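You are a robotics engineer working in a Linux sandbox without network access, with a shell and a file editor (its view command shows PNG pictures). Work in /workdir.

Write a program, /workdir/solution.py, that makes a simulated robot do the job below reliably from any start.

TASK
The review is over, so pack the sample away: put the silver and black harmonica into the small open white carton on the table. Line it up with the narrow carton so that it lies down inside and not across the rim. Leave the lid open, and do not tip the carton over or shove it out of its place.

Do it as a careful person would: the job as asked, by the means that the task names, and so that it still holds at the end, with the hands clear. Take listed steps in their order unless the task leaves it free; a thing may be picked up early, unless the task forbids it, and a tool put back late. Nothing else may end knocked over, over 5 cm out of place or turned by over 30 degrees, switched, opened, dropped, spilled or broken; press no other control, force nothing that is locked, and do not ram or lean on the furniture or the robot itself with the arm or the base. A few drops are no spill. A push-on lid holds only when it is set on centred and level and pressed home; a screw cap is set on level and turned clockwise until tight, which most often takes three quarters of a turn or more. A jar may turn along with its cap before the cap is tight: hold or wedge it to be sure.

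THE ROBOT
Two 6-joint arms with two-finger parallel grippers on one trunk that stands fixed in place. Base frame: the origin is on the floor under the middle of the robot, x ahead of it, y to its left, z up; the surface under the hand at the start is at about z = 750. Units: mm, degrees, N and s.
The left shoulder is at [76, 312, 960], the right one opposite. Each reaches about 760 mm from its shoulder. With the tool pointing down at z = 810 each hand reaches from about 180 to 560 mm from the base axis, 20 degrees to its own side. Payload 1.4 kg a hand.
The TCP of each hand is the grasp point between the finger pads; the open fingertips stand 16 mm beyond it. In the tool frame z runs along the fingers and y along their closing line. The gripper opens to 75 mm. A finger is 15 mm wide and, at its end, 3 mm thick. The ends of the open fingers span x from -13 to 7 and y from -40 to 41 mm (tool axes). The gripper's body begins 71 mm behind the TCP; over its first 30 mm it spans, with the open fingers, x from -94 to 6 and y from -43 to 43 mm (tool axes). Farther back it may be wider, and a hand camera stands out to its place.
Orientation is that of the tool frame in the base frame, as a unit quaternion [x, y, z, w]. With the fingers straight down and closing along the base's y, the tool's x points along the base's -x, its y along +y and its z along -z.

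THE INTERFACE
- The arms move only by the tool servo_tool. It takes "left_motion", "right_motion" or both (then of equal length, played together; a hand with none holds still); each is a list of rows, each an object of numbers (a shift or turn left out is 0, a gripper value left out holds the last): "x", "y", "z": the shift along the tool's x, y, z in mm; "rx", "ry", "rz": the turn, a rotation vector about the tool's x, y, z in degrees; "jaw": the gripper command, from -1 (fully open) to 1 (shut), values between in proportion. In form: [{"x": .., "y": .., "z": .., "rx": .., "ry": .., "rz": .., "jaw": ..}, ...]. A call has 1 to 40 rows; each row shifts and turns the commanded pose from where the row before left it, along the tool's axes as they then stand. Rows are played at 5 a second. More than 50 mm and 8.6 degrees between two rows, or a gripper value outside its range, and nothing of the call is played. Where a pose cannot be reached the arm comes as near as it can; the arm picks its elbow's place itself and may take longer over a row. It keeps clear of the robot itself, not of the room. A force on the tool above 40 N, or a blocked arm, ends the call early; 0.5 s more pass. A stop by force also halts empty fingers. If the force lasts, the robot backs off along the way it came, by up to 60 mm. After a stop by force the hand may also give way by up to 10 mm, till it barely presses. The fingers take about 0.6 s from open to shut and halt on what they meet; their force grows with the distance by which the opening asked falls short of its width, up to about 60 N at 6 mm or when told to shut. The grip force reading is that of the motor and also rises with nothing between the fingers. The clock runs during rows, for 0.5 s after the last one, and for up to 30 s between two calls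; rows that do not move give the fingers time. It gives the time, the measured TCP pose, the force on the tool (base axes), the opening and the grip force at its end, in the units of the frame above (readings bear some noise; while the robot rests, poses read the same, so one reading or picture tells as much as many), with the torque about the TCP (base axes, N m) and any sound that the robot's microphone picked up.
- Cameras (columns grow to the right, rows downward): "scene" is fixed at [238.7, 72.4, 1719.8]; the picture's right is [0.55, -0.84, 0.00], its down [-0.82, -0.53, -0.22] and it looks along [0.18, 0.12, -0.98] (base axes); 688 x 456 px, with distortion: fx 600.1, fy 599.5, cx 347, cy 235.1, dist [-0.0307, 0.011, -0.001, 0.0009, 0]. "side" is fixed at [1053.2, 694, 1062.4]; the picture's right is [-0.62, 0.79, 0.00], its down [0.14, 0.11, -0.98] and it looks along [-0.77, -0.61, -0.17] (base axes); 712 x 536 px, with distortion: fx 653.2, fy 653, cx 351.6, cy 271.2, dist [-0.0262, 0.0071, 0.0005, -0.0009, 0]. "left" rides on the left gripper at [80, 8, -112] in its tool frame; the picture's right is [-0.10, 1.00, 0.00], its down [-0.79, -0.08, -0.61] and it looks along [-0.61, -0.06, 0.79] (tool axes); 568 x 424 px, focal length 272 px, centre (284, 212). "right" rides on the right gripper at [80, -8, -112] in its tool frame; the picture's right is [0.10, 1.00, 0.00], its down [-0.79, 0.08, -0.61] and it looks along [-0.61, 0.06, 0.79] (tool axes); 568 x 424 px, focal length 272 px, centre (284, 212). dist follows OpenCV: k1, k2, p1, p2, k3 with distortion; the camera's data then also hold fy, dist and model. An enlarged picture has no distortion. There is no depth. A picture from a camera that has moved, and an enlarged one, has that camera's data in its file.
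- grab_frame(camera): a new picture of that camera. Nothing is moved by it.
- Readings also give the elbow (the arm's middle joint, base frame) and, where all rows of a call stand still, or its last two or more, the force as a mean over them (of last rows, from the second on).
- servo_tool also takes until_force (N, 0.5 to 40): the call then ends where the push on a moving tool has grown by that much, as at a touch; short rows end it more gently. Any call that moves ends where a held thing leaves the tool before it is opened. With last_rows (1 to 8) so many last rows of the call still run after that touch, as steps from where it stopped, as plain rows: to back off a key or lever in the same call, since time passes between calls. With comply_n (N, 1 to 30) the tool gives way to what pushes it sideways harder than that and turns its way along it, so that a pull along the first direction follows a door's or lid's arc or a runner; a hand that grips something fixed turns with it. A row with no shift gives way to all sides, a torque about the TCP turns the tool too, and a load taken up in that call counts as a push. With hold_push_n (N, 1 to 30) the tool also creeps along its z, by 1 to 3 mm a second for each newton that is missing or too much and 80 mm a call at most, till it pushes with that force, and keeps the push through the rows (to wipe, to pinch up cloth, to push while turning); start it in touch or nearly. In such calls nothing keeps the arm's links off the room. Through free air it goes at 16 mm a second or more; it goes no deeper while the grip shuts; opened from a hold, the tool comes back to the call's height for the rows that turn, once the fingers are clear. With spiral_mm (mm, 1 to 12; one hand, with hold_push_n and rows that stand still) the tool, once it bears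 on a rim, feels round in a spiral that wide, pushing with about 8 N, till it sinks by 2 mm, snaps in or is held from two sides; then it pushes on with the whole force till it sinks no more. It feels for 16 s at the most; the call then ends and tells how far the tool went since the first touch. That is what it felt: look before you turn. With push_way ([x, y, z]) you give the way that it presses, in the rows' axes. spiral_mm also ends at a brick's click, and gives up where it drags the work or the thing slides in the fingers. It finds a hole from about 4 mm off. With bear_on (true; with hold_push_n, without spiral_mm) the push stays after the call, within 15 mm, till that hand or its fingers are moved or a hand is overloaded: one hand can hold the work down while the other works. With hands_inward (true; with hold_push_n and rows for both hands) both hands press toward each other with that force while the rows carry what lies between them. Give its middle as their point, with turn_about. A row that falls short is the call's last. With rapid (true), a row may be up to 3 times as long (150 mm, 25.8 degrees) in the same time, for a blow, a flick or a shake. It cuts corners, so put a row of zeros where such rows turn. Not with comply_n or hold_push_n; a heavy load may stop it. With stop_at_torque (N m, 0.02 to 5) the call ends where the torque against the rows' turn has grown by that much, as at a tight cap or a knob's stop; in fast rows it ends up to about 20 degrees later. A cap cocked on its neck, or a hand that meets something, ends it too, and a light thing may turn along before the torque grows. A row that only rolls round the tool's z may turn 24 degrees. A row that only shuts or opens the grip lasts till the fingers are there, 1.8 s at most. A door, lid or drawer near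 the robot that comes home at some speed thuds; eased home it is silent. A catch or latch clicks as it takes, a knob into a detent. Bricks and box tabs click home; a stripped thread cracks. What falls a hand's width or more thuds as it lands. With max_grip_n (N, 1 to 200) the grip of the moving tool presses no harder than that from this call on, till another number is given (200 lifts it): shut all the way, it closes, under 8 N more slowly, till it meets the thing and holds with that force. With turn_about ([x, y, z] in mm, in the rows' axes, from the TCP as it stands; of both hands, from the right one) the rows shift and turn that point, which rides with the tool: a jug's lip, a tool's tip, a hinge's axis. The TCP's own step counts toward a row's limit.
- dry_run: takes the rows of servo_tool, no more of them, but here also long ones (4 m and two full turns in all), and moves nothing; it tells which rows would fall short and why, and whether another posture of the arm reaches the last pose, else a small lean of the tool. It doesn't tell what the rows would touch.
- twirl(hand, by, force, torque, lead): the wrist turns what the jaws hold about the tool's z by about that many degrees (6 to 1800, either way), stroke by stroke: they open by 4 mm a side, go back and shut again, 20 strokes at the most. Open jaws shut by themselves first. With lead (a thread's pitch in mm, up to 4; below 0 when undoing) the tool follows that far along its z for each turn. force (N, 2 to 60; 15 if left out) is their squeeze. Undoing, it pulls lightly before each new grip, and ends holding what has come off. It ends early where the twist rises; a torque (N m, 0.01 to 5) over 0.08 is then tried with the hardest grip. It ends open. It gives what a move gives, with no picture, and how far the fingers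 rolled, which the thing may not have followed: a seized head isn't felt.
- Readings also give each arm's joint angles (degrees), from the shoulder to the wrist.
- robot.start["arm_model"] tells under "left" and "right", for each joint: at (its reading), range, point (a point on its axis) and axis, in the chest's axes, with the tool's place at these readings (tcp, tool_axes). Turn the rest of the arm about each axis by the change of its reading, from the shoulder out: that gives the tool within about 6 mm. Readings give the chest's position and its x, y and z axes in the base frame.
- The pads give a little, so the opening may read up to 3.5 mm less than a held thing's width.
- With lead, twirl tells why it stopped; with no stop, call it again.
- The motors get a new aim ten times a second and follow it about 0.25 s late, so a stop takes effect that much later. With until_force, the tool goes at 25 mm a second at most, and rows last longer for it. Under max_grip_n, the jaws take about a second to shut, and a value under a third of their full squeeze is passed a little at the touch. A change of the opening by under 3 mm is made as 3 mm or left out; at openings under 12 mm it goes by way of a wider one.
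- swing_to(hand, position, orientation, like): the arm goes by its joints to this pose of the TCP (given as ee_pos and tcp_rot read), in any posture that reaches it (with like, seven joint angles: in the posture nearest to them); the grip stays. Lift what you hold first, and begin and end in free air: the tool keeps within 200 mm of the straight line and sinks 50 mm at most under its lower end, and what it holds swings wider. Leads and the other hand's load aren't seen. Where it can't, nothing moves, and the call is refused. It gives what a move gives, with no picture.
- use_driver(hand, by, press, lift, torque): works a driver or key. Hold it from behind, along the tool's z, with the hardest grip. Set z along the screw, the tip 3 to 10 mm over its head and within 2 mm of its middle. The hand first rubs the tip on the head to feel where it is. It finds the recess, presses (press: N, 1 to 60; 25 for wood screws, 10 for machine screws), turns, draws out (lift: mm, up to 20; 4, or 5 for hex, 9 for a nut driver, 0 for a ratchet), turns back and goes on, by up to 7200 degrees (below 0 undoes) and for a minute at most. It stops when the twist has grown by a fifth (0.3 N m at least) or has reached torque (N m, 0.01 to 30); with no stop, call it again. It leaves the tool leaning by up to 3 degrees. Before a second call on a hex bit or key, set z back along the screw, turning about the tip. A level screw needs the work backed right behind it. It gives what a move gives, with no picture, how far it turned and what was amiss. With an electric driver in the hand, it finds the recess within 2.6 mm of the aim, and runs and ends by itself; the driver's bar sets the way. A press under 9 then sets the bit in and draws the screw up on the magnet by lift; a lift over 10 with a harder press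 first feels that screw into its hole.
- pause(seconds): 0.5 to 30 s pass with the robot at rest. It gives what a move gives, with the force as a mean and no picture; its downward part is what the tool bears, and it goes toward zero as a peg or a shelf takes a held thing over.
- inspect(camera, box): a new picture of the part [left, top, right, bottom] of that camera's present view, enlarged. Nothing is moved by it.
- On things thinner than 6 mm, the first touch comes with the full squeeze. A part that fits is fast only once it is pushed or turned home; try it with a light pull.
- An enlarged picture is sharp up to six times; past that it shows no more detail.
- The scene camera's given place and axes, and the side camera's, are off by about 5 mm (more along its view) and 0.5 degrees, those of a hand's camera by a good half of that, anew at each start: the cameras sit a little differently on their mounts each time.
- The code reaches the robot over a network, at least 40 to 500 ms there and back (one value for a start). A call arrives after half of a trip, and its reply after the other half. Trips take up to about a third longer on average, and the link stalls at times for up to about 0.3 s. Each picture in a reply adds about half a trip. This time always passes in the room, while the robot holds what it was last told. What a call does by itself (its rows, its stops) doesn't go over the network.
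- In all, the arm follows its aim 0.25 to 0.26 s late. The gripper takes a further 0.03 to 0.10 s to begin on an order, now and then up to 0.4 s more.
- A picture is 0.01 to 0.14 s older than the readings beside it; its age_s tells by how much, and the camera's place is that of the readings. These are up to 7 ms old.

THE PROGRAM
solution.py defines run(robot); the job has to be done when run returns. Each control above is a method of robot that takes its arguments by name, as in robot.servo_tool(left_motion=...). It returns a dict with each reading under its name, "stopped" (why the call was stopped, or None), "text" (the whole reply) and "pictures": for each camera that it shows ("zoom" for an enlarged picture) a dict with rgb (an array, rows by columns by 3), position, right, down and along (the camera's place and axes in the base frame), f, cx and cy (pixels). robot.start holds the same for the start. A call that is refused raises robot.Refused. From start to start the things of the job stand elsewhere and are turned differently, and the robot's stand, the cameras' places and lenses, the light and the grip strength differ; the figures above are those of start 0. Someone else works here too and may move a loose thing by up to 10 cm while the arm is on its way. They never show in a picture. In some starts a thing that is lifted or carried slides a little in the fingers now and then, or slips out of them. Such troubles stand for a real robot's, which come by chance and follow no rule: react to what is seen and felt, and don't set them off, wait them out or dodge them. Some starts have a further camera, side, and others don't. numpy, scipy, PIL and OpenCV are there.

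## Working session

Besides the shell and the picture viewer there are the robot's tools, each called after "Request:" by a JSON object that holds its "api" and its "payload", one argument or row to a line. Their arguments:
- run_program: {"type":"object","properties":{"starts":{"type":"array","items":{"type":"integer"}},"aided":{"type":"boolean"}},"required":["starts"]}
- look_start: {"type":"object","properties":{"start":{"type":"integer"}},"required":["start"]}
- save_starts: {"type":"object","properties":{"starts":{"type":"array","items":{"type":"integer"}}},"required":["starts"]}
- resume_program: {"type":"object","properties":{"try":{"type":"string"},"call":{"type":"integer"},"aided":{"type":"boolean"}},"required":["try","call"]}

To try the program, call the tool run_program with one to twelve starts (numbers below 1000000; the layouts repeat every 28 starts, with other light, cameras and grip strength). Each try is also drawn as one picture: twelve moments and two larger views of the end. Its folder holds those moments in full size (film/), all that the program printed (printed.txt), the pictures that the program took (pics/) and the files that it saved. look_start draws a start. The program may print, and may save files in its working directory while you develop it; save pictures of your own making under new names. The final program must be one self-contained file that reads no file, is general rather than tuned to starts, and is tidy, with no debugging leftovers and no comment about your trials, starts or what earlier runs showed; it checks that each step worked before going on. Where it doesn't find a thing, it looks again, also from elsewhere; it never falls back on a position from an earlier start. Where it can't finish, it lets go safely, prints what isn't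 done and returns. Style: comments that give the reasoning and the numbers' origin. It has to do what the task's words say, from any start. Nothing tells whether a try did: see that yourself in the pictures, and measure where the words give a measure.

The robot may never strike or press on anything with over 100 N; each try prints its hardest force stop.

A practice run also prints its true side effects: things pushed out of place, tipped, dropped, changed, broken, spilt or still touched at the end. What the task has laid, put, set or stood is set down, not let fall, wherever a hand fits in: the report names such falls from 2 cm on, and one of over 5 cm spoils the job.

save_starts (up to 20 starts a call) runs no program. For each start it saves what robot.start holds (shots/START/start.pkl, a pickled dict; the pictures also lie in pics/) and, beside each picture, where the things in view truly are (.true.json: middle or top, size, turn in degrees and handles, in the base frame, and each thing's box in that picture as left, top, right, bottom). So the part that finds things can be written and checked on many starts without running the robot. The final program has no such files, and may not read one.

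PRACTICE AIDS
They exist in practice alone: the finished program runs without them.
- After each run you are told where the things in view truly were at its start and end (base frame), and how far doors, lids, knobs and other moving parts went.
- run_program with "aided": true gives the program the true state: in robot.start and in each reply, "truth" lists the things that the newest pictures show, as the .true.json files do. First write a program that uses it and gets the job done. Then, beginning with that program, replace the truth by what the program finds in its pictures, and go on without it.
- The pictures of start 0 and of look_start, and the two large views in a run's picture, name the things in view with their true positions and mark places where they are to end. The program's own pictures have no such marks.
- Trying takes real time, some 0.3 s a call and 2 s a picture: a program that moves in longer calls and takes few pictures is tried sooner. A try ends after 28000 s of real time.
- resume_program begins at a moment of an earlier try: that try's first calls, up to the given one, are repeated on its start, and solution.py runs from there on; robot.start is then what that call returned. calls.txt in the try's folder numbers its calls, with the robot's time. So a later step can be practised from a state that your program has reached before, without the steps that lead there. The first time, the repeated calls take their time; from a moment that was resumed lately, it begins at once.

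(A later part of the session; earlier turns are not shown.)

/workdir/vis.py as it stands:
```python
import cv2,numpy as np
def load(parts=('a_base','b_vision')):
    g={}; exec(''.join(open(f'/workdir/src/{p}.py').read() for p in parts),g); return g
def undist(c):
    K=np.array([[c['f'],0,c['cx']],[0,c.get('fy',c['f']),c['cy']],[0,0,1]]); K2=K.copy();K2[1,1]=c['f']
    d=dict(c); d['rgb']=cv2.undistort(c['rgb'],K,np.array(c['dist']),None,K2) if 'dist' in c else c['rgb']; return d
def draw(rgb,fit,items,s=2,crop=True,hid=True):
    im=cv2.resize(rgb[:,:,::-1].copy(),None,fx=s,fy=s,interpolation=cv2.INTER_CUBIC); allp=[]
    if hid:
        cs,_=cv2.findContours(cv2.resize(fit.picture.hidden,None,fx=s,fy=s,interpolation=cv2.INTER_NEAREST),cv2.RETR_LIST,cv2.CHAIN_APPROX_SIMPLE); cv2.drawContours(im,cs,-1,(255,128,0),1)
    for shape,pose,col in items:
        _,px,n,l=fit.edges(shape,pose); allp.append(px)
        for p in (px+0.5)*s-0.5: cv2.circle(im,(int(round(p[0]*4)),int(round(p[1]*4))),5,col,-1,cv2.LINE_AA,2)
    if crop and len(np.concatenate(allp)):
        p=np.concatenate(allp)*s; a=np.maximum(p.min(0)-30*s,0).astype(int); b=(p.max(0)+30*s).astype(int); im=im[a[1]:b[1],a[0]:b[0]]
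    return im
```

```bash
cd /workdir; cat src/d_job.py
```

```text
# ------------------------------------------------------- finding the things

# Uncertainty of a guess, as Fitter.fit takes it. A fixed camera is good to 0.5 degrees
# and takes heights from the table; a hand's camera is up to 6 degrees off.
FROM_AFAR = np.array([8, 8, 7, 0.7, 0.7, 5])
FIRST_LOOK = np.array([12, 12, 7, 4, 4, 4])
NEXT_LOOK = np.array([5, 4, 4, 2, 2, 2])

# Least share of its edges that a thing must show. Chance fits in a search reach 0.8 for the
# harmonica and 0.7 for the larger carton. Once a thing's place is known, less will do, and
# right under the hand its shadow may swallow half of the harmonica's outline.
HARMONICA_FOUND, CARTON_FOUND, STILL_THERE, IN_SHADE = 0.86, 0.75, 0.7, 0.38


class Thing:
    def __init__(self, shape, pose):
        self.shape, self.pose = shape, pose


class Carton(Thing):
    def clearances(self, tools, points):
        """Distance from each panel of these points that ride on the tool."""
        return self.shape.clearances(apply(np.linalg.inv(self.pose) @ tools, points))

    def encloses(self, harmonica):
        """Whether the harmonica is clear of the rim, as far as pictures tell (2.5 mm)."""
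        corners = apply(np.linalg.inv(self.pose) @ harmonica.pose, harmonica.shape.corners)
        return bool(np.all(abs(corners[:, :2]) < CARTON[:2] / 2 - WALL + 2.5))


def colours_on_top(picture, pose, half_length, half_width):
    """Colours of an oblong at the level of the harmonica's top: rows run along it."""
    x, y = np.meshgrid(np.arange(-half_length, half_length + 1), np.arange(-half_width, half_width + 1))
    return sample(picture.colour, picture.project(apply(pose, np.dstack([x, y, np.full(x.shape, 12.0)]))))


def fit_standing(picture, guess, spread):
    # The comb is the only red part, so red against green shows its edges alone.
    return Fitter(picture, picture.colour[..., 2:] - picture.colour[..., 1:2]).fit(STANDING, guess, spread)


def identify_harmonica(picture, guess, spread):
    """The harmonica near a guess for it lying, be it lying or standing on its edge; or None."""
    pose, support = fit_standing(picture, shift((STANDING.height - LYING.height) / 2 * Z) @ guess, spread)
    # The comb is a stripe 0.2 redder than the steel on both sides of it; a cover varies by 0.06.
    # Unlike a strip of bare wood it also ends, and is 0.3 redder than what lies beyond.
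    _, green, red = np.moveaxis(colours_on_top(picture, pose, 100, 8), 2, 0)
    across, along = (red - green)[:, 55:-55].mean(axis=1), (red - green)[6:-6].mean(axis=0)
    comb, sides, ends = across[6:-6].mean(), [across[:2], across[-2:]], [along[:16], along[-16:]]
    if support > 0.65 and comb > np.mean(sides, axis=1).max() + 0.08 and comb > np.mean(ends, axis=1).max() + 0.2:
        return Thing(STANDING, pose)
    pose, support = Fitter(picture, picture.plain_contrast()).fit(LYING, guess, spread)
    return Thing(LYING, pose) if support > HARMONICA_FOUND else None


def find_harmonica(view, close_up, spread):
    """The harmonica on the table, or None."""
    # Either way up it covers 17 mm of width. Steel that mirrors a lamp is as light as the cloth.
    for x, y, yaw in patches(view, (97, 17), 12, 14, (-1.8, 0.1)):
        guess = on_table(x, y, yaw, LYING.height / 2)
        found = identify_harmonica(close_up(guess), guess, spread)
        if found:
            return Thing(found.shape, on_table(*found.pose[:2, 3], yaw_of(found.pose), found.shape.height / 2))
    return None


def find_carton(view, close_up, spread):
    """The carton, and the harmonica if that shows inside it; or None for either."""
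    for x, y, yaw in patches(view, (CARTON[0], 88), 8, 35, (-0.8, 0.4)):
        # Carton and open lid make one patch, 88 mm wide, with its middle 18 mm toward the lid.
        guesses = [on_table(x, y, yaw + flip) @ shift(18 * Y) for flip in (0, 180)]
        picture = close_up(guesses[0])
        fitter = Fitter(picture, picture.plain_contrast())
        poses = [fitter.fit(CartonShape(angle), guess, spread)[0] for guess in guesses for angle in (110, 140)]
        shape, pose, support = max((fit_lid(fitter, pose, spread / 2) for pose in poses), key=lambda fit: fit[2])
        if support > CARTON_FOUND:
            carton = Carton(shape, on_table(*pose[:2, 3], yaw_of(pose)))
            inside = look_inside(picture, pose)
            if inside:
                inside.pose = carton.pose @ np.linalg.inv(pose) @ inside.pose
            return carton, inside if inside and carton.encloses(inside) else None
    return None, None


def fit_lid(fitter, pose, spread):
    """Shape, pose and support of the carton with the lid angle that fits best."""
    shapes = [CartonShape(angle) for angle in range(90, 151, 5)]
    poses = [fitter.refine(shape, pose, pose, spread) for shape in shapes]
    return max(zip(shapes, poses, map(fitter.support, shapes, poses)), key=lambda fit: fit[2])


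def look_inside(picture, carton_pose):
    """The harmonica, if it shows in the carton."""
    guess = carton_pose @ shift((FLOOR + LYING.height / 2) * Z)
    # Log brightness varies by under 0.7 over the bare floor; steel and shadow give 0.85 and more.
    if np.ptp(np.percentile(colours_on_top(picture, guess, 54, 16)[..., 0], (5, 95))) < 0.78:
        return None
    return identify_harmonica(picture, guess, [12, 6, 1, 2, 2, 4])


def follow_harmonica(picture, shape, guess, spread):
    """Pose and support of the harmonica close up, where its inner edges would mislead."""
    if shape is STANDING:
        return fit_standing(picture, guess, spread)
    return Fitter(picture, picture.silhouette_contrast(guess)).fit(LYING, guess, spread)


# ------------------------------------------------------------------ planning

OPEN = 41.0   # gap round the harmonica: 6.5 mm to spare on each side
TIPS = 5.5    # fingertips over its underside: deep enough to bear a slide of 10 mm
CARRY = 40.0  # height of its underside on the way, kept low in case it slips
CROSS = 47.0  # and over the wall: 20 mm to spare for a slide and the arm's sag
FIRM_GRIP, LIGHT_GRIP = 40, 15  # N; firm against its turning on the way, light where it rests on something


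def grip_pose(along, pitch, roll, tips):
    """The tool in the harmonica's frame.

    The fingertips are along mm from its middle and tips mm over its underside. The fingers
    point ahead by pitch and aside by roll, which lets the short arm reach farther.
    """
    place = np.stack(np.broadcast_arrays(along, 0, tips - HARMONICA[2] / 2), -1)
    return shift(place) @ turn(X, roll) @ turn(Y, 180 - pitch) @ shift(-TIP)


def squared(held):
    """The grip for a harmonica held at this pose, without its slight cocking between the pads."""
    lengthwise = held[:3, 0]
    pitch = np.degrees(np.arctan2(lengthwise[2], -lengthwise[0]))
    along, _, height = apply(np.linalg.inv(held), TIP[None])[0]
    return grip_pose(along, pitch, 0, height + HARMONICA[2] / 2)


def lowest(tools, points):
    """Height over the table of the lowest of these points that ride on the tool."""
    return apply(tools, points)[..., 2].min(axis=-1) - TABLE_Z


def rise_for_room(tool, gap):
    """How much higher the tool, in the carton's frame, must be to open this wide between the walls."""
    thickness = (CARTON[1] - 2 * WALL - gap) / 2
    depth = (thickness - TIP_THICKNESS) / TAPER * -tool[2, 2]
    return CARTON[2] - depth - apply(tool, TIP[None])[0, 2]


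def plan_seat(arm, grip, carton):
    """Cost and pose, in the carton's frame, of the best way to set the harmonica in.

    Level and in the middle is best. For reach it may lie 10 of the spare 17 mm off the
    middle, or touch down with one end first.
    """
    along, flip, tilt, roll = grid((-10, -5, 0, 5, 10), (0, 180), (-9, -6, -3, 0, 3, 6, 9), (-5, 0, 5))
    height = FLOOR + HARMONICA[2] / 2 + HARMONICA[0] / 2 * abs(np.sin(np.radians(tilt)))
    seats = shift(np.column_stack([along, 0 * along, height])) @ turn(Z, flip) @ turn(X, roll) @ turn(Y, tilt)
    tools = carton.pose @ seats @ grip
    cost = (along / 7) ** 2 + (tilt / 3.5) ** 2 + (roll / 3) ** 2
    cost += np.maximum(arm.strain(tools), arm.strain(shift(CARRY * Z) @ tools))
    cost += (np.maximum(25 - lowest(tools, CAMERA_BOX), 0) / 8) ** 2
    best = np.argsort(cost)[:20]
    flap = carton.clearances(tools[best], hand_points(34))[:, -1]
    cost[best] += (np.maximum(14 - flap, 0) / 3) ** 2
    best = best[cost[best].argmin()]
    return cost[best], seats[best]


def plan_grasp(arm, harmonica, carton, flips=(0, 180)):
    """Cost, the harmonica's pose with x the way the hand faces, and the tool in that frame."""
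    options = []
    for along, pitch in itertools.product((-20, -10, 0, 10), range(0, 46, 5)):
        # The grip is surest in the middle. Less pitch leaves the camera more room, above all
        # if the harmonica stands on its edge and is to be leant over.
        cost = (along / 10) ** 2 + (pitch / 40) ** 2
        if harmonica.shape is LYING:
            cost += plan_seat(arm, grip_pose(along, pitch, 0, TIPS), carton)[0]
        else:
            cost += (pitch / 28) ** 6
        flip, roll = grid(flips, range(-27, 28, 3))
        # The lower of the open fingertips stays over the cloth.
        tips = np.maximum(TIPS, 0.5 + (OPEN / 2 + 1.5) * abs(np.sin(np.radians(roll))))
        poses, grasps = flat(harmonica.pose) @ turn(Z, flip), grip_pose(along, pitch, roll, tips)
        tools = poses @ grasps
        cost = cost + (roll / 10) ** 2 + np.maximum(arm.strain(tools), arm.strain(shift(CARRY * Z) @ tools))
        cost += (np.maximum(20 - lowest(tools, CAMERA_BOX), 0) / 6) ** 2
        cost += (np.maximum(10 - carton.clearances(tools, hand_points(OPEN)).min(axis=1), 0) / 2) ** 2
        options += zip(cost, poses, grasps)
    return min(options, key=lambda option: option[0])


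def plan_lean(arm, harmonica, grasp, free_place, carton):
    """The tool's pose that leans the standing harmonica over about its foot.

    It passes its balance at 37 degrees. The hand leans with it and needs room, which is
    sought on the way from the harmonica to a place that is known to be free.
    """
    share, yaw, roll = grid((0, 0.25, 0.5, 0.75, 1), range(-90, 91, 15), (-55, -47, 47, 55))
    upright = shift(np.outer(share, (free_place - harmonica[:3, 3]) * (X + Y))) @ harmonica @ turn(Z, yaw)
    foot = shift(np.outer(-np.sign(roll), LYING.height / 2 * Y) - STANDING.height / 2 * Z)
    grip = squared(np.linalg.inv(grasp))
    tools = upright @ foot @ turn(X, roll) @ np.linalg.inv(foot) @ grip
    points = np.concatenate([hand_points(OPEN), apply(np.linalg.inv(grip), STANDING.corners)])
    clear = (carton.clearances(tools, points).min(axis=1) > 25) & (lowest(tools, CAMERA_BOX) > 10)
    cost = np.where(clear, arm.strain(tools), np.inf) + share + (yaw / 50) ** 2 - abs(roll) / 5
    if not np.isfinite(cost.min()):
        raise Setback("there is no room to lay the harmonica flat")
    return tools[cost.argmin()]


# ------------------------------------------------------------------- the job

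class Job:
    def __init__(self, robot):
        self.robot = robot
        self.arms = [Arm(robot, name) for name in ("left", "right")]
        self.carton = self.harmonica = None
        self.first_place = None  # where the harmonica was first seen
        self.origin = None       # the tool's pose where it was last picked up
        self.held = None         # the harmonica in the tool frame

    # Looking

    def views(self):
        """Views of the table, each with a way to get a close-up and its spread."""
        for camera in ("scene", "side"):
            if camera in self.robot.start["pictures"]:
                yield (take_picture(self.robot, camera),
                       lambda pose: take_picture(self.robot, camera, pose[:3, 3]), FROM_AFAR)
        for arm, turned in itertools.product(self.arms, (35, 5)):
            # From 250 mm up and turned inward, the wide hand camera sees half the table.
            inward = -np.sign(arm.foot[1]) * turned
            arm.move(shift(arm.foot + [0, 0, 10]) @ turn(Z, inward) @ shift(400 * X) @ turn(Y, 180), step=35)
            picture = arm.look()
            arm.park()
            yield picture, lambda pose: picture, FIRST_LOOK

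    def survey(self):
        """Find the carton and the harmonica."""
        for arm in sorted(self.arms, key=lambda arm: arm is not self.arm):
            arm.park()
        carton = harmonica = None
        for view, close_up, spread in self.views():
            if not carton:
                carton, inside = find_carton(view, close_up, spread)
                harmonica = inside or harmonica
            if carton:
                view.hide(apply(carton.pose, carton.shape.points), 0)
            harmonica = harmonica or find_harmonica(view, close_up, spread)
            if carton and harmonica:
                self.carton, self.harmonica = carton, harmonica
                if self.first_place is None:
                    self.first_place = harmonica.pose[:3, 3]
                return
        raise Setback(f"the {'harmonica' if carton else 'carton'} is not to be seen")

    def spot_harmonica(self):
        """Find the harmonica with the hand's camera, even if it has been moved by a few cm."""
        harmonica, picture = self.harmonica, self.arm.look()
        guess = harmonica.pose
        for _ in range(3):
            pose, support = follow_harmonica(picture, harmonica.shape, guess, FIRST_LOOK)
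            if np.linalg.norm((pose - guess)[:3, 3]) < 18:
                break
            # A fit far from its guess is drawn along the line of sight: back to the table's height.
            ray = pose[:3, 3] - picture.eye
            guess = shift(ray * (guess - pose)[2, 3] / ray[2]) @ flat(pose)
        if support < STILL_THERE and not identify_harmonica(picture, pose, NEXT_LOOK):
            raise Setback("the harmonica is no longer where it was seen")
        harmonica.pose = pose
        return flat(pose)

    def see_harmonica(self):
        """Bring the pose of the harmonica up to date, and return it without tilt."""
        harmonica = self.harmonica
        harmonica.pose, support = follow_harmonica(self.arm.look(), harmonica.shape, harmonica.pose, NEXT_LOOK)
        if support < IN_SHADE:
            raise Setback("the harmonica is no longer where it was seen")
        return flat(harmonica.pose)

    def see_carton(self, spread=NEXT_LOOK, also_hide=None):
        """Bring the carton's pose, and with it the hand's skew, up to date."""
        picture = self.arm.look()
        picture.hide(apply(self.arm.pose @ self.held, LYING.corners), 8)
        if also_hide is not None:
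            picture.hide(apply(also_hide, LYING.corners), 8)
        pose, support = Fitter(picture, picture.plain_contrast()).fit(self.carton.shape, self.carton.pose, spread)
        if support < STILL_THERE:
            raise Setback("the carton is no longer where it was seen")
        self.carton.pose = self.arm.level(pose, yaw_of(self.carton.pose) if spread is NEXT_LOOK else yaw_of(pose))
        return self.carton.pose

    def holding(self):
        # The pads give by up to 3.5 mm; cocked between them, the harmonica is wider.
        return 17 < self.arm.gap < 35

    def see_load(self):
        """Bring the harmonica's pose in the hand up to date; it may have slid."""
        if not self.holding():
            raise Setback("the harmonica has left the fingers")
        tool = self.arm.pose
        pose, support = follow_harmonica(self.arm.look(), LYING, tool @ self.held, [6, 1.5, 3, 5, 6, 1.5])
        if support > IN_SHADE:
            self.held = np.linalg.inv(tool) @ pose
        if apply(squared(self.held), TIP[None])[0, 2] > 4.5:
            raise Setback("the harmonica has slid to the fingertips")

    # Moving

    def descend(self, frame, tool, see, limits):
        """Lower the hand to a pose in a frame that see() renews; returns the miss in that frame.

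        Friction repeats only while the way does. So a stop 11 mm short tells how far the
        joints trail, and a miss is mended by coming down anew.
        """
        arm = self.arm
        for tries_left in (2, 1, 0):
            target = frame @ tool
            arm.move(shift(11 * Z) @ target, step=6)
            if (arm.pose - target)[2, 3] > 1.5:
                arm.move(target, step=4, touching=True)
            if (arm.pose - target)[2, 3] > limits[1][2] + 1:
                arm.move(shift(-3.5 * Z) @ target, step=4, touching=True)
            frame = see()
            miss = apply(np.linalg.inv(frame) @ arm.pose, TIP[None])[0] - apply(tool, TIP[None])[0]
            if np.all((miss > limits[0]) & (miss < limits[1])) or not tries_left:
                return miss
            arm.move(shift(26 * Z) @ frame @ tool, step=8)

    def approach(self):
        """Bring the better placed hand over the harmonica; returns the grasp in its frame."""
        plans = [(*plan_grasp(arm, self.harmonica, self.carton), arm) for arm in self.arms]
        cost, expected, grasp, self.arm = min(plans, key=lambda plan: plan[0])
        if not np.isfinite(cost):
            raise Setback("neither arm reaches both the harmonica and the carton")
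        self.harmonica.pose = expected
        self.arm.move(expected @ grasp @ shift(-90 * Z), step=35, gap=OPEN)
        # By this arm's readings both things may lie 20 mm farther off, so plan once more.
        frame = self.spot_harmonica()
        carton = Carton(self.carton.shape, shift(np.clip((frame - expected)[:3, 3], -20, 20)) @ self.carton.pose)
        cost, _, grasp = plan_grasp(self.arm, self.harmonica, carton, flips=(0,))
        if not np.isfinite(cost):
            raise Setback("the harmonica is out of reach")
        self.arm.move(shift(26 * Z) @ frame @ grasp, step=12)
        return grasp

    def take(self, grasp, height):
        """Lower the hand to the grasp, grip the harmonica and lift it that high."""
        arm = self.arm
        miss = self.descend(self.see_harmonica(), grasp, self.see_harmonica, limits=((-10, -3, -4), (10, 3, 2.5)))
        if np.any(abs(miss) > (16, 5, 6)):
            raise Setback("the fingers do not get down beside the harmonica")
        self.origin = arm.pose
        # Closing centres the harmonica and turns it into line, and rolls it half way to the pads.
        found = np.linalg.inv(arm.pose) @ self.harmonica.pose
        square = np.linalg.inv(squared(found))
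        self.held = square @ turn(X, step_between(square, found)[3] / 2)
        arm.set_gap(0, max_grip_n=FIRM_GRIP)
        if not self.holding():
            arm.set_gap(OPEN)
            raise Setback("the fingers did not close on the harmonica")
        arm.loaded = True
        arm.move(shift(height * Z) @ arm.pose, step=12)

    def pick(self):
        self.take(self.approach(), CARRY)
        self.see_load()

    def lay_flat(self):
        """Take the harmonica off its edge: hold its upper half and lean it over on free cloth."""
        grasp = shift(5 * Z) @ self.approach()
        arm = self.arm
        leaning = plan_lean(arm, flat(self.harmonica.pose), grasp, self.first_place, self.carton)
        self.take(grasp, 15)
        self.carry(shift(12 * Z) @ leaning)
        arm.move(shift(-3 * Z) @ leaning, step=3, touching=True)
        arm.set_gap(LYING.height + 10)
        self.held, arm.loaded = None, False
        # It now leans on the lower finger, and lies down as that is drawn away.
        arm.move(arm.pose @ shift(-35 * Z), step=4)

    def carry(self, target):
        """Move the load level, and higher only where the carton stands in the way."""
        arm = self.arm
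        load = apply(self.held, np.array([(x, y, -10.5) for x in range(-51, 52, 6) for y in (-14, 14)]))
        points = np.concatenate([hand_points(arm.gap), load])
        for rise in (0, 15, 30, 50):
            start, end = shift(rise * Z) @ arm.pose, shift(rise * Z) @ target
            if np.all(self.carton.clearances(arm.path(start, end, 8), points) > (5, 5, 5, 5, 10, 10)):
                break
        if rise:
            arm.move(start, step=12)
            arm.move(end, step=18)
        arm.move(target, step=18)

    def plan_place(self):
        """The tool's pose, in the carton's frame, that seats the harmonica."""
        cost, seat = plan_seat(self.arm, squared(self.held), self.carton)
        if not np.isfinite(cost):
            raise Setback("the carton is out of reach with this grip")
        return seat @ squared(self.held)

    def place(self):
        arm, carton = self.arm, self.carton
        # First from the open side and a little behind, where the load hides none of the carton.
        seated = self.plan_place()
        behind = -15 * np.sign(seated[1, 1])
        self.carry(carton.pose @ shift([behind, 70, CROSS - FLOOR]) @ seated)
        self.see_load()
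        self.see_carton(FIRST_LOOK)
        seated = self.plan_place()
        self.carry(carton.pose @ shift((CROSS - FLOOR) * Z) @ seated)
        # Then down in two steps: to just over the rim, and as far as the fingers can still open.
        arm.move(self.see_carton() @ shift((CARTON[2] - FLOOR + 2) * Z) @ seated, step=6)
        seated = shift(max(rise_for_room(seated, self.release_gap() + 1.5), -1) * Z) @ seated
        # A harmonica that has slid down meets the floor early; on the rim it holds the tips above that.
        early = CARTON[2] - 2 - apply(seated, TIP[None])[0, 2]
        miss = self.descend(self.see_carton(), seated, self.see_carton, limits=((-8, -3.5, -3), (8, 3.5, early)))
        if miss[2] > early or not carton.encloses(Thing(LYING, arm.pose @ self.held)):
            raise Setback("the harmonica does not go down into the carton")

    def release_gap(self):
        # The jaws make no change under 3 mm, and may end 0.8 mm short.
        return max(self.arm.gap, HARMONICA[1]) + 3.6

    def release(self):
        """Let go inside the carton. Fingers that bear on both walls would lift it."""
        arm = self.arm
        for tries_left in (2, 1, 0):
            gap, down, standing = self.release_gap(), arm.pose, self.carton.pose
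            arm.set_gap(gap)
            arm.loaded = False
            # The jaws end up to 2 mm short where a finger meets a wall, be it only one of them.
            if arm.gap > gap - (1.3 if tries_left else 2.2):
                arm.move(shift(17 * Z) @ down, step=5)
                risen = (arm.pose - down)[2, 3]
                self.carton.pose = shift(risen / 2 * Z) @ standing  # half way, to favour neither answer
                if (self.see_carton(also_hide=down @ self.held) - standing)[2, 3] < risen / 2:
                    self.held = None
                    return
                self.carton.pose = standing
                arm.move(down, step=5, touching=True)
            # Higher up the fingers are thinner between the walls.
            arm.set_gap(0, max_grip_n=LIGHT_GRIP)
            arm.loaded = True
            arm.move(shift(4 * Z) @ arm.pose, touching=True)
        raise Setback("the fingers have no room to open")

    def let_go(self):
        """Set the harmonica, if it is still held, down where it came from."""
        arm = self.arm
        if self.held is not None and self.holding():
            arm.move(shift(max(self.origin[2, 3] + CARRY - arm.pose[2, 3], 0) * Z) @ arm.pose, step=8)
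            self.carry(shift(CARRY * Z) @ self.origin)
            arm.move(self.origin, step=6, touching=True)
            arm.set_gap(OPEN)
        self.held, arm.loaded = None, False

    def give_up(self):
        """Free the hand even if the way back is blocked: lower the load where it is, and leave."""
        arm = self.arm
        if self.held is not None and self.holding():
            with contextlib.suppress(Setback, self.robot.Refused):
                arm.move(shift((self.origin - arm.pose)[2, 3] * Z) @ arm.pose, step=4, touching=True)
            with contextlib.suppress(Setback, self.robot.Refused):
                arm.set_gap(self.release_gap())
        with contextlib.suppress(Setback, self.robot.Refused):
            arm.park()


def run(robot):
    job = Job(robot)
    trouble = "it was not seen there"
    for attempts_left in range(6, -1, -1):
        try:
            job.let_go()
            job.survey()
            standing = job.harmonica.shape is STANDING
            if job.carton.encloses(job.harmonica):
                # Tipping it over in there would shove the light carton.
                print("The harmonica lies in the carton" + (", though on its edge." if standing else "."))
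                return
            if attempts_left and standing:
                job.lay_flat()
            elif attempts_left:
                job.pick()
                job.place()
                job.release()
        except (Setback, robot.Refused) as setback:
            trouble = setback
            print(f"Setback: {setback}.")
    job.give_up()
    print(f"Not done: the harmonica does not lie in the carton ({trouble}).")
```

```bash
cd /workdir; cat src/z_dev.py; cat ed.py summ.py lg.sh show.py; ls runs | tail -30
```

```text
# ==== DEV ====
import pickle as _pk, time as _tm, sys as _sys, traceback as _tb
_LOG=open('log.txt','w'); _FITS=[]; _TRUTH=[None]; _N=[0]; _PICS=[]; _MOVES=[]
np.set_printoptions(precision=1,suppress=True,linewidth=200)
import builtins as _bi
def _log(*a): _bi.print(*a,file=_LOG,flush=True)
def _tr():
    if not _TRUTH[0]: return ''
    T={t['name']:t for t in _TRUTH[0]}
    return ' '.join(f"{n[0].upper()}{T[n]['centre']}y{T[n].get('yaw')}t{T[n].get('tilt')}" for n in('harmonica','carton') if n in T)
class _Robot:
    def __init__(s,r): s._r=r; s.start=r.start; s.Refused=r.Refused
    def __getattr__(s,n):
        f=getattr(s._r,n)
        def g(**k):
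            r=f(**k); _N[0]+=1
            if r.get('truth'): _TRUTH[0]=r['truth']
            if r.get('stopped'): _log('  STOP',r['stopped'],r['text'][:300])
            return r
        return g
_pinit=Picture.__init__
def _pi(s,d): _pinit(s,d); s.data=d
Picture.__init__=_pi
_fit=Fitter.fit
def _f(s,shape,guess,spread):
    P,sup=_fit(s,shape,guess,spread); who=_sys._getframe(1).f_code.co_name
    if who=='look': return P,sup
    k=1
    while who in('follow_harmonica','identify_harmonica','<listcomp>','fit_standing'): k+=1; who=_sys._getframe(k).f_code.co_name
    _log(f'[{_N[0]}] fit{len(_FITS)} {who} {getattr(shape,"lid_angle","S" if shape is STANDING else "H")} sup {sup:.2f} at {P[:3,3]} yaw {yaw_of(P):.1f} d {step_between(guess,P)} {_tr()}')
    if not _PICS or _PICS[-1]['data'] is not s.picture.data:
        _PICS.append(dict(data=s.picture.data,eye=s.picture.eye,axes=s.picture.axes))
    _FITS.append(dict(who=who,pic=len(_PICS)-1,hidden=cv2.imencode('.png',s.picture.hidden)[1],lid=getattr(shape,'lid_angle',None),standing=shape is STANDING,guess=guess,spread=spread,pose=P,sup=sup,truth=_TRUTH[0],tool=_JOB[0].arm.pose,gap=_JOB[0].arm.gap,held=_JOB[0].held))
    return P,sup
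Fitter.fit=_f
_move=Arm.move
def _m(s,target,*a,**k):
    q0=joints_for(s.foot,s.reading)[0]; c0=joints_for(s.foot,s.command)[0]
    try: _move(s,target,*a,**k)
    finally:
        t=s.within_reach(target)
        _MOVES.append(dict(who=_sys._getframe(1).f_code.co_name,arm=s.name,q0=q0,c0=c0,aim=s.solve(t)[0],c=joints_for(s.foot,s.command)[0],q=joints_for(s.foot,s.reading)[0],way=s.way.copy(),loaded=s.loaded,miss=(s.pose-t)[:3,3],touch=k.get('touching',False)))
        _log(f'[{_N[0]}] t{s.reply["clock"]:.0f} {_sys._getframe(1).f_code.co_name} {s.name} to {target[:3,3]} short {np.linalg.norm((t-target)[:3,3]):.0f} miss {(s.pose-t)[:3,3]} rot {step_between(t,s.pose)[3:]} gap {s.gap} F {s.reply[s.name+"_contact_force"]} skew {Rotation.from_matrix(s.skew).as_rotvec(degrees=True)} cam {s.camera_error}')
Arm.move=_m
_pg=plan_grasp
def plan_grasp(arm,h,c,*a,**k):
    r=_pg(arm,h,c,*a,**k); g=r[2]
    _log(f'plan {arm.name} cost {r[0]:.1f} yaw {yaw_of(r[1]):.0f} tips {apply(g,TIP[None])[0]} pitch {np.degrees(np.arcsin(g[0,2])):.0f} roll {np.degrees(np.arctan2(g[2,1],g[1,1])):.0f}')
    return r
_pp=Job.plan_place
def _p(s):
    r=_pp(s); g=squared(s.held); seat=r@np.linalg.inv(g)
    _log(f'seat {seat[:3,3]} rot {Rotation.from_matrix(seat[:3,:3]).as_rotvec(degrees=True)} tips {apply(g,TIP[None])[0]} pitch {np.degrees(np.arcsin(g[0,2])):.0f} cock {step_between(np.linalg.inv(g),s.held)}')
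    return r
Job.plan_place=_p
_sg=Arm.set_gap
def _g(s,gap,**k):
    _sg(s,gap,**k); _log(f'[{_N[0]}] set_gap {gap:.1f} -> {s.gap} f {s.reply[s.name+"_grasp_force"]}')
    if _sys._getframe(1).f_code.co_name=='release' and gap>0:
        J=_JOB[0]; t=np.linalg.inv(J.carton.pose)@s.pose
        pred=40-0.38*(CARTON[2]-apply(t,TIP[None])[0,2])/-t[2,2]
        _log(f'RELEASE tips {apply(t,TIP[None])[0]} room {pred:.1f} harm {(t@J.held)[:3,3]} {_tr()}')
        if _PROBE:
            _sg(s,42); g=s.gap; _log(f'PROBE {g} pred {pred:.1f} diff {g-pred:.1f}'); _sg(s,min(gap,g-2))
Arm.set_gap=_g
_de=Job.descend
def _d(s,*a,**k):
    r=_de(s,*a,**k); _log('DESCEND miss',r); return r
Job.descend=_d
_fl=fit_lid
def fit_lid(*a):
    r=_fl(*a); r[2]>0.85 and _log(f'LID {r[0].lid_angle} sup {r[2]:.2f} at {r[1][:3,3]} yaw {yaw_of(r[1]):.1f}'); return r
_print=print
def print(*a):
    _log('PRINT',*a)
    _print(*a)
_ca=Job.carry; _DROPPED=[]
class _End(Exception): pass
def _c(s,target):
    t=np.linalg.inv(s.carton.pose)@target
    if _DROP and not _DROPPED and abs(t[1,3])<15 and _sys._getframe(1).f_code.co_name=='place':
        import os; n=int(os.getcwd().split('start')[-1]) if 'start' in os.getcwd() else int(abs(s.robot.start['left_joint angles'][0]*10))
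        y=_DROP[(n//28)%len(_DROP)]; _DROPPED.append(y)
        s.arm.move(s.carton.pose@shift([0,y,0])@t); s.arm.set_gap(45); s.arm.loaded=False; s.held=None
        take_picture(s.robot,'side'); _log('DROP',y,_tr()); _bi.print('DROP',y,_tr())
        raise Setback('dropped on purpose')
    _ca(s,target)
Job.carry=_c
_pi0=Job.pick
def _pk2(s,*a):
    if _DROPPED and _STOP: raise _End()
    _pi0(s,*a)
Job.pick=_pk2
_vw=Job.views
def _v(s):
    for k,v in enumerate(_vw(s)):
        if k>=_SKIP: yield v
        if _DROPPED and _STOP: raise _End()
Job.views=_v
_JOB=[None]; _ji=Job.__init__
def _j(s,r): _ji(s,r); _JOB[0]=s
Job.__init__=_j
_si=Setback.__init__
def _s(s,*a): Exception.__init__(s,*a); _log('SETBACK',*a)
Setback.__init__=_s
_run=run
def run(robot):
    try: _run(_Robot(robot))
    except _End: pass
    except Exception: _log(_tb.format_exc()); _bi.print("CRASH, see log")
    finally:
        for p in _PICS:
            p['data']=dict(p['data']); p['data']['rgb']=cv2.imencode('.png',p['data']['rgb'])[1]
        _pk.dump((_PICS,_FITS),open('fits.pkl','wb')); _pk.dump(_MOVES,open('moves.pkl','wb'))
def sub(f,*pairs):
    s=open(f).read()
    for a,b in pairs:
        assert s.count(a)==1,(f,a,s.count(a)); s=s.replace(a,b)
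    open(f,'w').write(s)
def cut(f,a,b,new):
    s=open(f).read(); i=s.index(a); j=s.index(b,i) if b else len(s)
    open(f,'w').write(s[:i]+new+s[j:])
import sys,re,glob
for d in sorted(glob.glob(f'/workdir/runs/{sys.argv[1]}_start*'),key=lambda s:int(s.split('start')[1])):
    out=[]; last=''
    for l in open(d+'/log.txt'):
        l=re.sub(r' +',' ',l.strip()).replace('[ ','[')
        m=re.search(r'fit\d+ (\w+) \S+ sup (\S+)',l)
        if m and m[1] not in('find_carton',): out.append(('S' if ' S sup' in l else '')+{'look_inside':'in','find_harmonica':'F','see_harmonica':'h','spot_harmonica':'H','see_load':'l','see_carton':'c'}.get(m[1],m[1])+m[2][1:])
        elif l.startswith('LID'): out.append('LID'+l.split()[1]+':'+l.split()[3][1:])
        elif l.startswith('plan') and 'inf' not in l: t=l.split(); out.append(f"{t[1][0].upper()}{t[3]}(p{t[-3]} r{t[-1]})")
        elif l.startswith('DESCEND'): out.append('miss'+l[13:])
        elif 'set_gap' in l: t=l.split(); out.append(f'g{t[2]}>{t[4]}')
        elif l.startswith('RELEASE'): out.append('REL room '+re.search(r'room (\S+)',l)[1]+' '+re.search(r'harm (\[.*?\])',l)[1])
        elif l.startswith('PROBE'): out.append('probe'+l.split()[-1])
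        elif l.startswith('PRINT inside'): out.append('in('+l[13:]+')')
        elif l.startswith(('SETBACK','STOP','Traceback')): out.append('!!'+l[:70]+'!!')
        elif l.startswith('PRINT') and 'Setback' not in l: out.append('=> '+l[6:30])
    print(d.split('start')[1],' '.join(out)[:1100])
#!/bin/bash
# lg.sh run from_pattern n
awk -v pat="$2" -v n="$3" '$0~pat&&!p{p=1} p&&n-->0{print}' /workdir/runs/$1/log.txt | grep -v -E "^left_|^right_|find_carton|^$" | sed -E 's/ rot \[[^]]*\]//; s/ short 0//; s/ F \[[^]]*\]//; s/ skew.*//; s/\.0([],yt ])/\1/g; s/ +/ /g; s/\[ /[/g; s/ (left|right) to / /; s/see_//' | cut -c1-170
import pickle,sys,numpy as np,cv2
from vis import *
from mont import mont
globals().update(load())
def getfits(run):
    P,F=pickle.load(open(f'/workdir/runs/{run}/fits.pkl','rb'))
    for p in P: p['data']['rgb']=cv2.imdecode(p['data']['rgb'],1)
    return P,F
def picof(P,f):
    p=P[f['pic']]; pic=Picture(p['data']); pic.eye,pic.axes=p['eye'],p['axes']; pic.hidden=cv2.imdecode(f['hidden'],0); pic.rgb=p['data']['rgb']; return pic
def shapeof(f): return STANDING if f.get('standing') else LYING if f['lid'] is None else CartonShape(f['lid'])
def render(P,f,crop=True):
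    pic=picof(P,f); F=Fitter(pic,pic.plain_contrast())
    return draw(pic.rgb,F,[(shapeof(f),f['pose'],(0,0,255))],2,crop=crop)
if __name__=='__main__':
    ims=[];lab=[]
    for a in sys.argv[1:]:
        run,ids=a.split(':'); P,F=getfits(run)
        for i in ids.split(','):
            crop=not i.endswith('f'); i=int(i.rstrip('f')); ims.append(render(P,F[i],crop)); lab.append(f"{run[3:]}:{i} {F[i]['sup']:.2f}")
    mont(ims,'/workdir/pics/m0.png',cols=min(4,len(ims)),w=400,h=330,labels=lab)
016_start119
016_start38
016_start63
016_start66
016_start91
017_start35
018_start35
019_start35
020_start35
021_start35
022_start107
022_start113
022_start200
022_start201
022_start207
022_start208
022_start211
022_start212
022_start214
022_start218
023_start0
024_start119
024_start32
024_start41
024_start63
024_start74
024_start91
025_start41
025_start74
025_start91
```

```bash
cd /workdir; cat runs/025_start74/printed.txt | cut -c1-220 | head -150
```

```text
DROP 30 H[567.0, -108.0, 765.0]y-35.0t90 C[553.0, -152.0, 765.0]y-24.0t0
Setback: dropped on purpose.
Setback: the carton is no longer where it was seen.
Setback: the left arm was stopped: stopped in row 5 (left hand): the held thing left the tool; the commanded pose is now the measured one.
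The harmonica lies in the carton.
```

```bash
cd /workdir; ./lg.sh 025_start74 DROP 75; python3 summ.py 025
```

```text
DROP 30 H[567, -108, 765]y-35t90 C[553, -152, 765]y-24t0
SETBACK dropped on purpose
PRINT Setback: dropped on purpose.
[22] t38 park [546.9 -122.4 881. ] miss [0.6 0.2 -2.2] gap 44.6
[23] t42 park [260. 321. 1000.] miss [1.7 1.6 2.2] gap 74.5
LID 140 sup 0.95 at [551. -145.3 745. ] yaw -23.9
LID 140 sup 0.95 at [552.3 -145.4 742.4] yaw -23.9
[26] fit16 find_harmonica S sup 0.87 at [561.8 -100.8 762.4] yaw 145 d [1.2 4.6 -2.4 -0. -0.1 1. ] H[567, -108, 765]y-35t90 C[553, -152, 765]y-24t0
plan left cost 28.3 yaw -35 tips [-20. 0. -0.] pitch 35 roll -27
plan right cost 18.3 yaw -35 tips [10. 0. -5.] pitch 20 roll 6
[27] t50 approach [539.6 -98.3 861.2] miss [-2.8 -1.1 -2.3] gap 41.0
[28] fit17 spot_harmonica S sup 0.88 at [567.9 -110.9 768.9] yaw -37.6 d [10.8 -4.8 4.2 0.9 0.8 -2.6] H[567, -108, 765]y-35t90 C[553, -152, 765]y-24t0
plan right cost 17.4 yaw -38 tips [10. 0. -5.] pitch 20 roll 6
[29] t53 approach [575.6 -119.1 807.3] miss [0.2 0.4 -0.1] gap 41.0
[30] fit18 harmonica S sup 0.86 at [568.6 -108.8 770.5] yaw -37.9 d [-0.8 2.1 1.5 -0.7 -0.1 -0.4] H[567, -108, 765]y-35t90 C[553, -152, 765]y-24t0
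[31] t55 descend [576.2 -117. 798.8] miss [1. 2.1 3.1] gap 41.0
[32] t57 descend [576.2 -117. 787.8] miss [-2.1 -0.3 -1.3] gap 41.0
[33] fit19 harmonica S sup 0.82 at [568.2 -107.9 770. ] yaw -38 d [-0.8 0.4 -0.5 -0.3 -0.3 -0.1] H[567, -108, 765]y-35t90 C[553, -152, 765]y-24t0
DESCEND miss [-0.8 -2. -0.9]
[34] set_gap 0 -> 23 f 34.1
[35] t66 take [574. -117.9 799.7] miss [-3.3 -1.2 -3.3] gap 22.4
[36] t67 carry [570.7 -119.1 826.4] miss [0.8 0.2 -1.4] gap 22.4
[37] t71 carry [598.3 5.8 823.7] miss [-1. -1.1 -0.2] gap 22.4
[38] t72 carry [598.3 5.8 793.7] miss [5.3 5.3 20.8] gap 22.4
[39] t76 lay_flat [598.3 5.8 778.7] miss [8.3 9.8 33.9] gap 22.4
[40] set_gap 31 -> 30.8 f 0.6
[41] t80 lay_flat [581.9 -9.3 805.3] miss [-0.9 0.2 -4.7] gap 30.5
[42] t82 park [581. -9.1 881. ] miss [-1.2 -1.1 -1.1] gap 30.5
[43] t87 park [260. -321. 1000.] miss [-1.2 0.8 2.1] gap 75.1
[49] fit36 find_harmonica S sup 0.55 at [588.4 105. 762. ] yaw 10.7 d [-5.6 7.3 -2.8 -0. 0.1 -1.3] H[601, 94, 761]y11t180 C[595, 2, 775]y-5t26
[49] fit37 find_harmonica H sup 0.97 at [598.3 100.9 756. ] yaw 11 d [3.2 1.1 -5.5 0.1 0.3 -1. ] H[601, 94, 761]y11t180 C[595, 2, 775]y-5t26
[53] t107 views [387.7 70.6 970. ] miss [-3.7 0.4 -5.8] gap 74.5
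[55] t111 park [260. 321. 1000.] miss [0. 1.2 4.9] gap 74.5
41 LID140:.95 LID140:.95 SF.53 F.00 L7.4(p45 r12) R6.1(p35 r-21) H.79 R6.2(p35 r-21) h.93 h.92 miss[2. 1.7 1.2] g0.0>29.3 l.71 l.71 c.95 g45.0>44.8 !!SETBACK dropped on purpose!! LID145:.95 Sin.88 => The harmonica lies in th
74 LID140:.95 LID140:.95 SF.58 F.99 L4.7(p45 r9) R5.9(p35 r-21) H.79 L5.5(p45 r9) h.95 h.76 miss[-0.7 0.7 -0.3] g0.0>27.5 l.71 l.69 c.86 g45.0>44.6 !!SETBACK dropped on purpose!! LID140:.95 LID140:.95 SF.87 L28.3(p35 r-27) R18.3(p20 r6) SH.88 R17.4(p20 r6) Sh.86 Sh.82 miss[-0.8 -2. -0.9] g0.0>23.0 g31.0>30.8 SF.55 F.97 L2.4(p45 r0) R4.9(p45 r9) H.96 H.92 L7.7(p45 r0) h.86 h.57 h.83 h.64 miss[-0.1 0.7 -0.9] g0.0>27.8 l.66 l.67 c.36 !!SETBACK the carton is no longer where it was seen!! g41.0>41.3 LID145:.94 SF.52 F.97 L0.8(p35 r0) R8.2(p45 r9) H.98 H.98 L1.2(p40 r0) h.87 h.86 miss[8.5 0.6 -2. ] g0.0>27.5 !!STOP stopped in row 5 (left hand): the held thing left the tool; the c!! !!SETBACK the left arm was stopped: stopped in row 5 (left hand): the he!! LID145:.94 SF.53 F.97 L0.8(p35 r0) R9.0(p45 r12) H.98 H.98 L1.2(p40 r0) h.83 h.80 h.89 miss[0.7 0.9 0.1] g0.0>27.5 l.64 l.53 c.89 c.89 c.81 c.83 miss[0.9 -0.7 1.5] g31.1>31.6 REL room 32.9 [1.2 -1.6 18.1] c.84 LID145:.93 Sin.60 in.99 => The harmonica lies in th
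91 LID135:.99 LID140:.99 SF.45 F.93 L3.2(p35 r9) R12.9(p45 r-24) H.97 L3.3(p35 r9) h.98 h.99 miss[-0. 0.7 2.3] g0.0>27.7 l.75 l.78 c.90 g45.0>44.7 !!SETBACK dropped on purpose!! LID135:.99 LID140:.99 SF.56 F.88 L1.6(p35 r-3) R6.2(p45 r0) H.95 H.95 L3.0(p40 r-3) h.79 h.47 miss[0.6 -0.7 -1.6] g0.0>27.4 l.62 l.62 c.95 c.93 c.92 c.94 miss[0.9 0.1 -0.2] g31.1>31.5 REL room 32.2 [0.4 -1.3 19. ] c.91 LID135:.99 LID140:.99 Sin.54 in.93 => The harmonica lies in th
```

```bash
cd /workdir; ./lg.sh 025_start41 "plan" 60; ls runs/025_start41 runs/025_start41/film
```

```text
plan left cost 7.4 yaw -90 tips [-10. 0. -5.] pitch 45 roll 12
plan right cost 6.1 yaw 90 tips [0. 0. -2.1] pitch 35 roll -21
[6] t14 approach [574.7 -25.3 844.2] miss [-0. -0.7 -2. ] gap 41.0
[7] fit6 spot_harmonica H sup 0.79 at [603.4 38.6 759.3] yaw 91.1 d [8.7 3.6 -2.2 -0.9 0. 0.9] H[600, 30, 761]y-90t0 C[550, -153, 765]y-26t0
plan right cost 6.2 yaw 91 tips [0. 0. -2.1] pitch 35 roll -21
[8] t17 approach [597.3 35. 799.1] miss [1.8 0.3 2.5] gap 41.0
[9] fit7 harmonica H sup 0.93 at [604.2 37.2 760.6] yaw 91.6 d [-1.4 -0.8 1.3 -0.4 -1.5 0.4] H[600, 30, 761]y-90t0 C[550, -153, 765]y-26t0
[10] t19 descend [598.2 33.6 785.5] miss [-0.5 -0.8 1.3] gap 41.0
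[11] t21 descend [598.2 33.6 774.5] miss [-1.4 0.2 1.7] gap 41.0
[12] fit8 harmonica H sup 0.92 at [604.4 35.5 761.2] yaw 90.7 d [-1.6 -0.2 0.6 0. 0.5 -0.9] H[600, 30, 761]y-90t0 C[550, -153, 765]y-26t0
DESCEND miss [2. 1.7 1.2]
[13] set_gap 0 -> 29.3 f 32.4
[14] t25 take [601.5 37.7 819.3] miss [-2.8 -0.7 -5.3] gap 28.8
[15] fit9 load H sup 0.71 at [604.6 35.7 799.2] yaw 92.3 d [-3.4 -0. 0.3 1.8 0.2 -0.3] H[600, 32, 795]y-89t10 C[550, -153, 765]y-26t0
seat [-0. 0. 12.5] tips [5.3 0. -1.2] pitch 35 cock [-0. -0.1 0. 11.5 -0. -0.2]
[16] t31 carry [575.2 -85.9 824.4] miss [0.2 0.8 -1.3] gap 28.8
[17] fit10 load H sup 0.71 at [573. -83.6 807.8] yaw -26.3 d [-0.8 0.5 0.4 0.6 1.2 -0.3] H[572, -81, 805]y153t12 C[550, -153, 765]y-26t0
[18] fit11 carton 140 sup 0.95 at [556.9 -158.4 752.5] yaw -25.4 d [2.2 -3.2 1.5 -1.8 0.4 0.6] H[572, -81, 805]y153t12 C[550, -153, 765]y-26t0
seat [0. 0. 12.5] tips [6.2 0. -1.5] pitch 36 cock [0. 0.3 0.1 12. -0. -0.3]
[19] t34 _c [571.1 -135. 823.3] miss [-1.2 0.4 -0.4] gap 28.8
[20] set_gap 45 -> 44.8 f 0.1
DROP 25 H[559, -143, 767]y155t90 C[550, -152, 765]y-25t0
SETBACK dropped on purpose
PRINT Setback: dropped on purpose.
[22] t39 park [568.3 -134.3 881. ] miss [1.7 -0.2 3.6] gap 44.8
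[23] t42 park [260.1 -320.9 1000.1] miss [-4.8 -0. -2.1] gap 74.9
LID 145 sup 0.95 at [556.5 -153.4 751.3] yaw -24.4
[25] fit16 look_inside S sup 0.88 at [564.3 -144.6 766.9] yaw -24.4 d [3.6 10.9 -0. -0.5 0.1 0. ] H[559, -143, 767]y155t90 C[550, -152, 765]y-25t0
PRINT The harmonica lies in the carton, though on its edge.
runs/025_start41:
calls.txt
film
film.png
fits.pkl
log.txt
moves.pkl
pics
printed.txt
solution.py

runs/025_start41/film:
00_0s.png
01_5s.png
02_5s.png
03_14s.png
04_19s.png
05_25s.png
06_25s.png
07_31s.png
08_36s.png
09_42s.png
10_42s.png
11_43s.png
```

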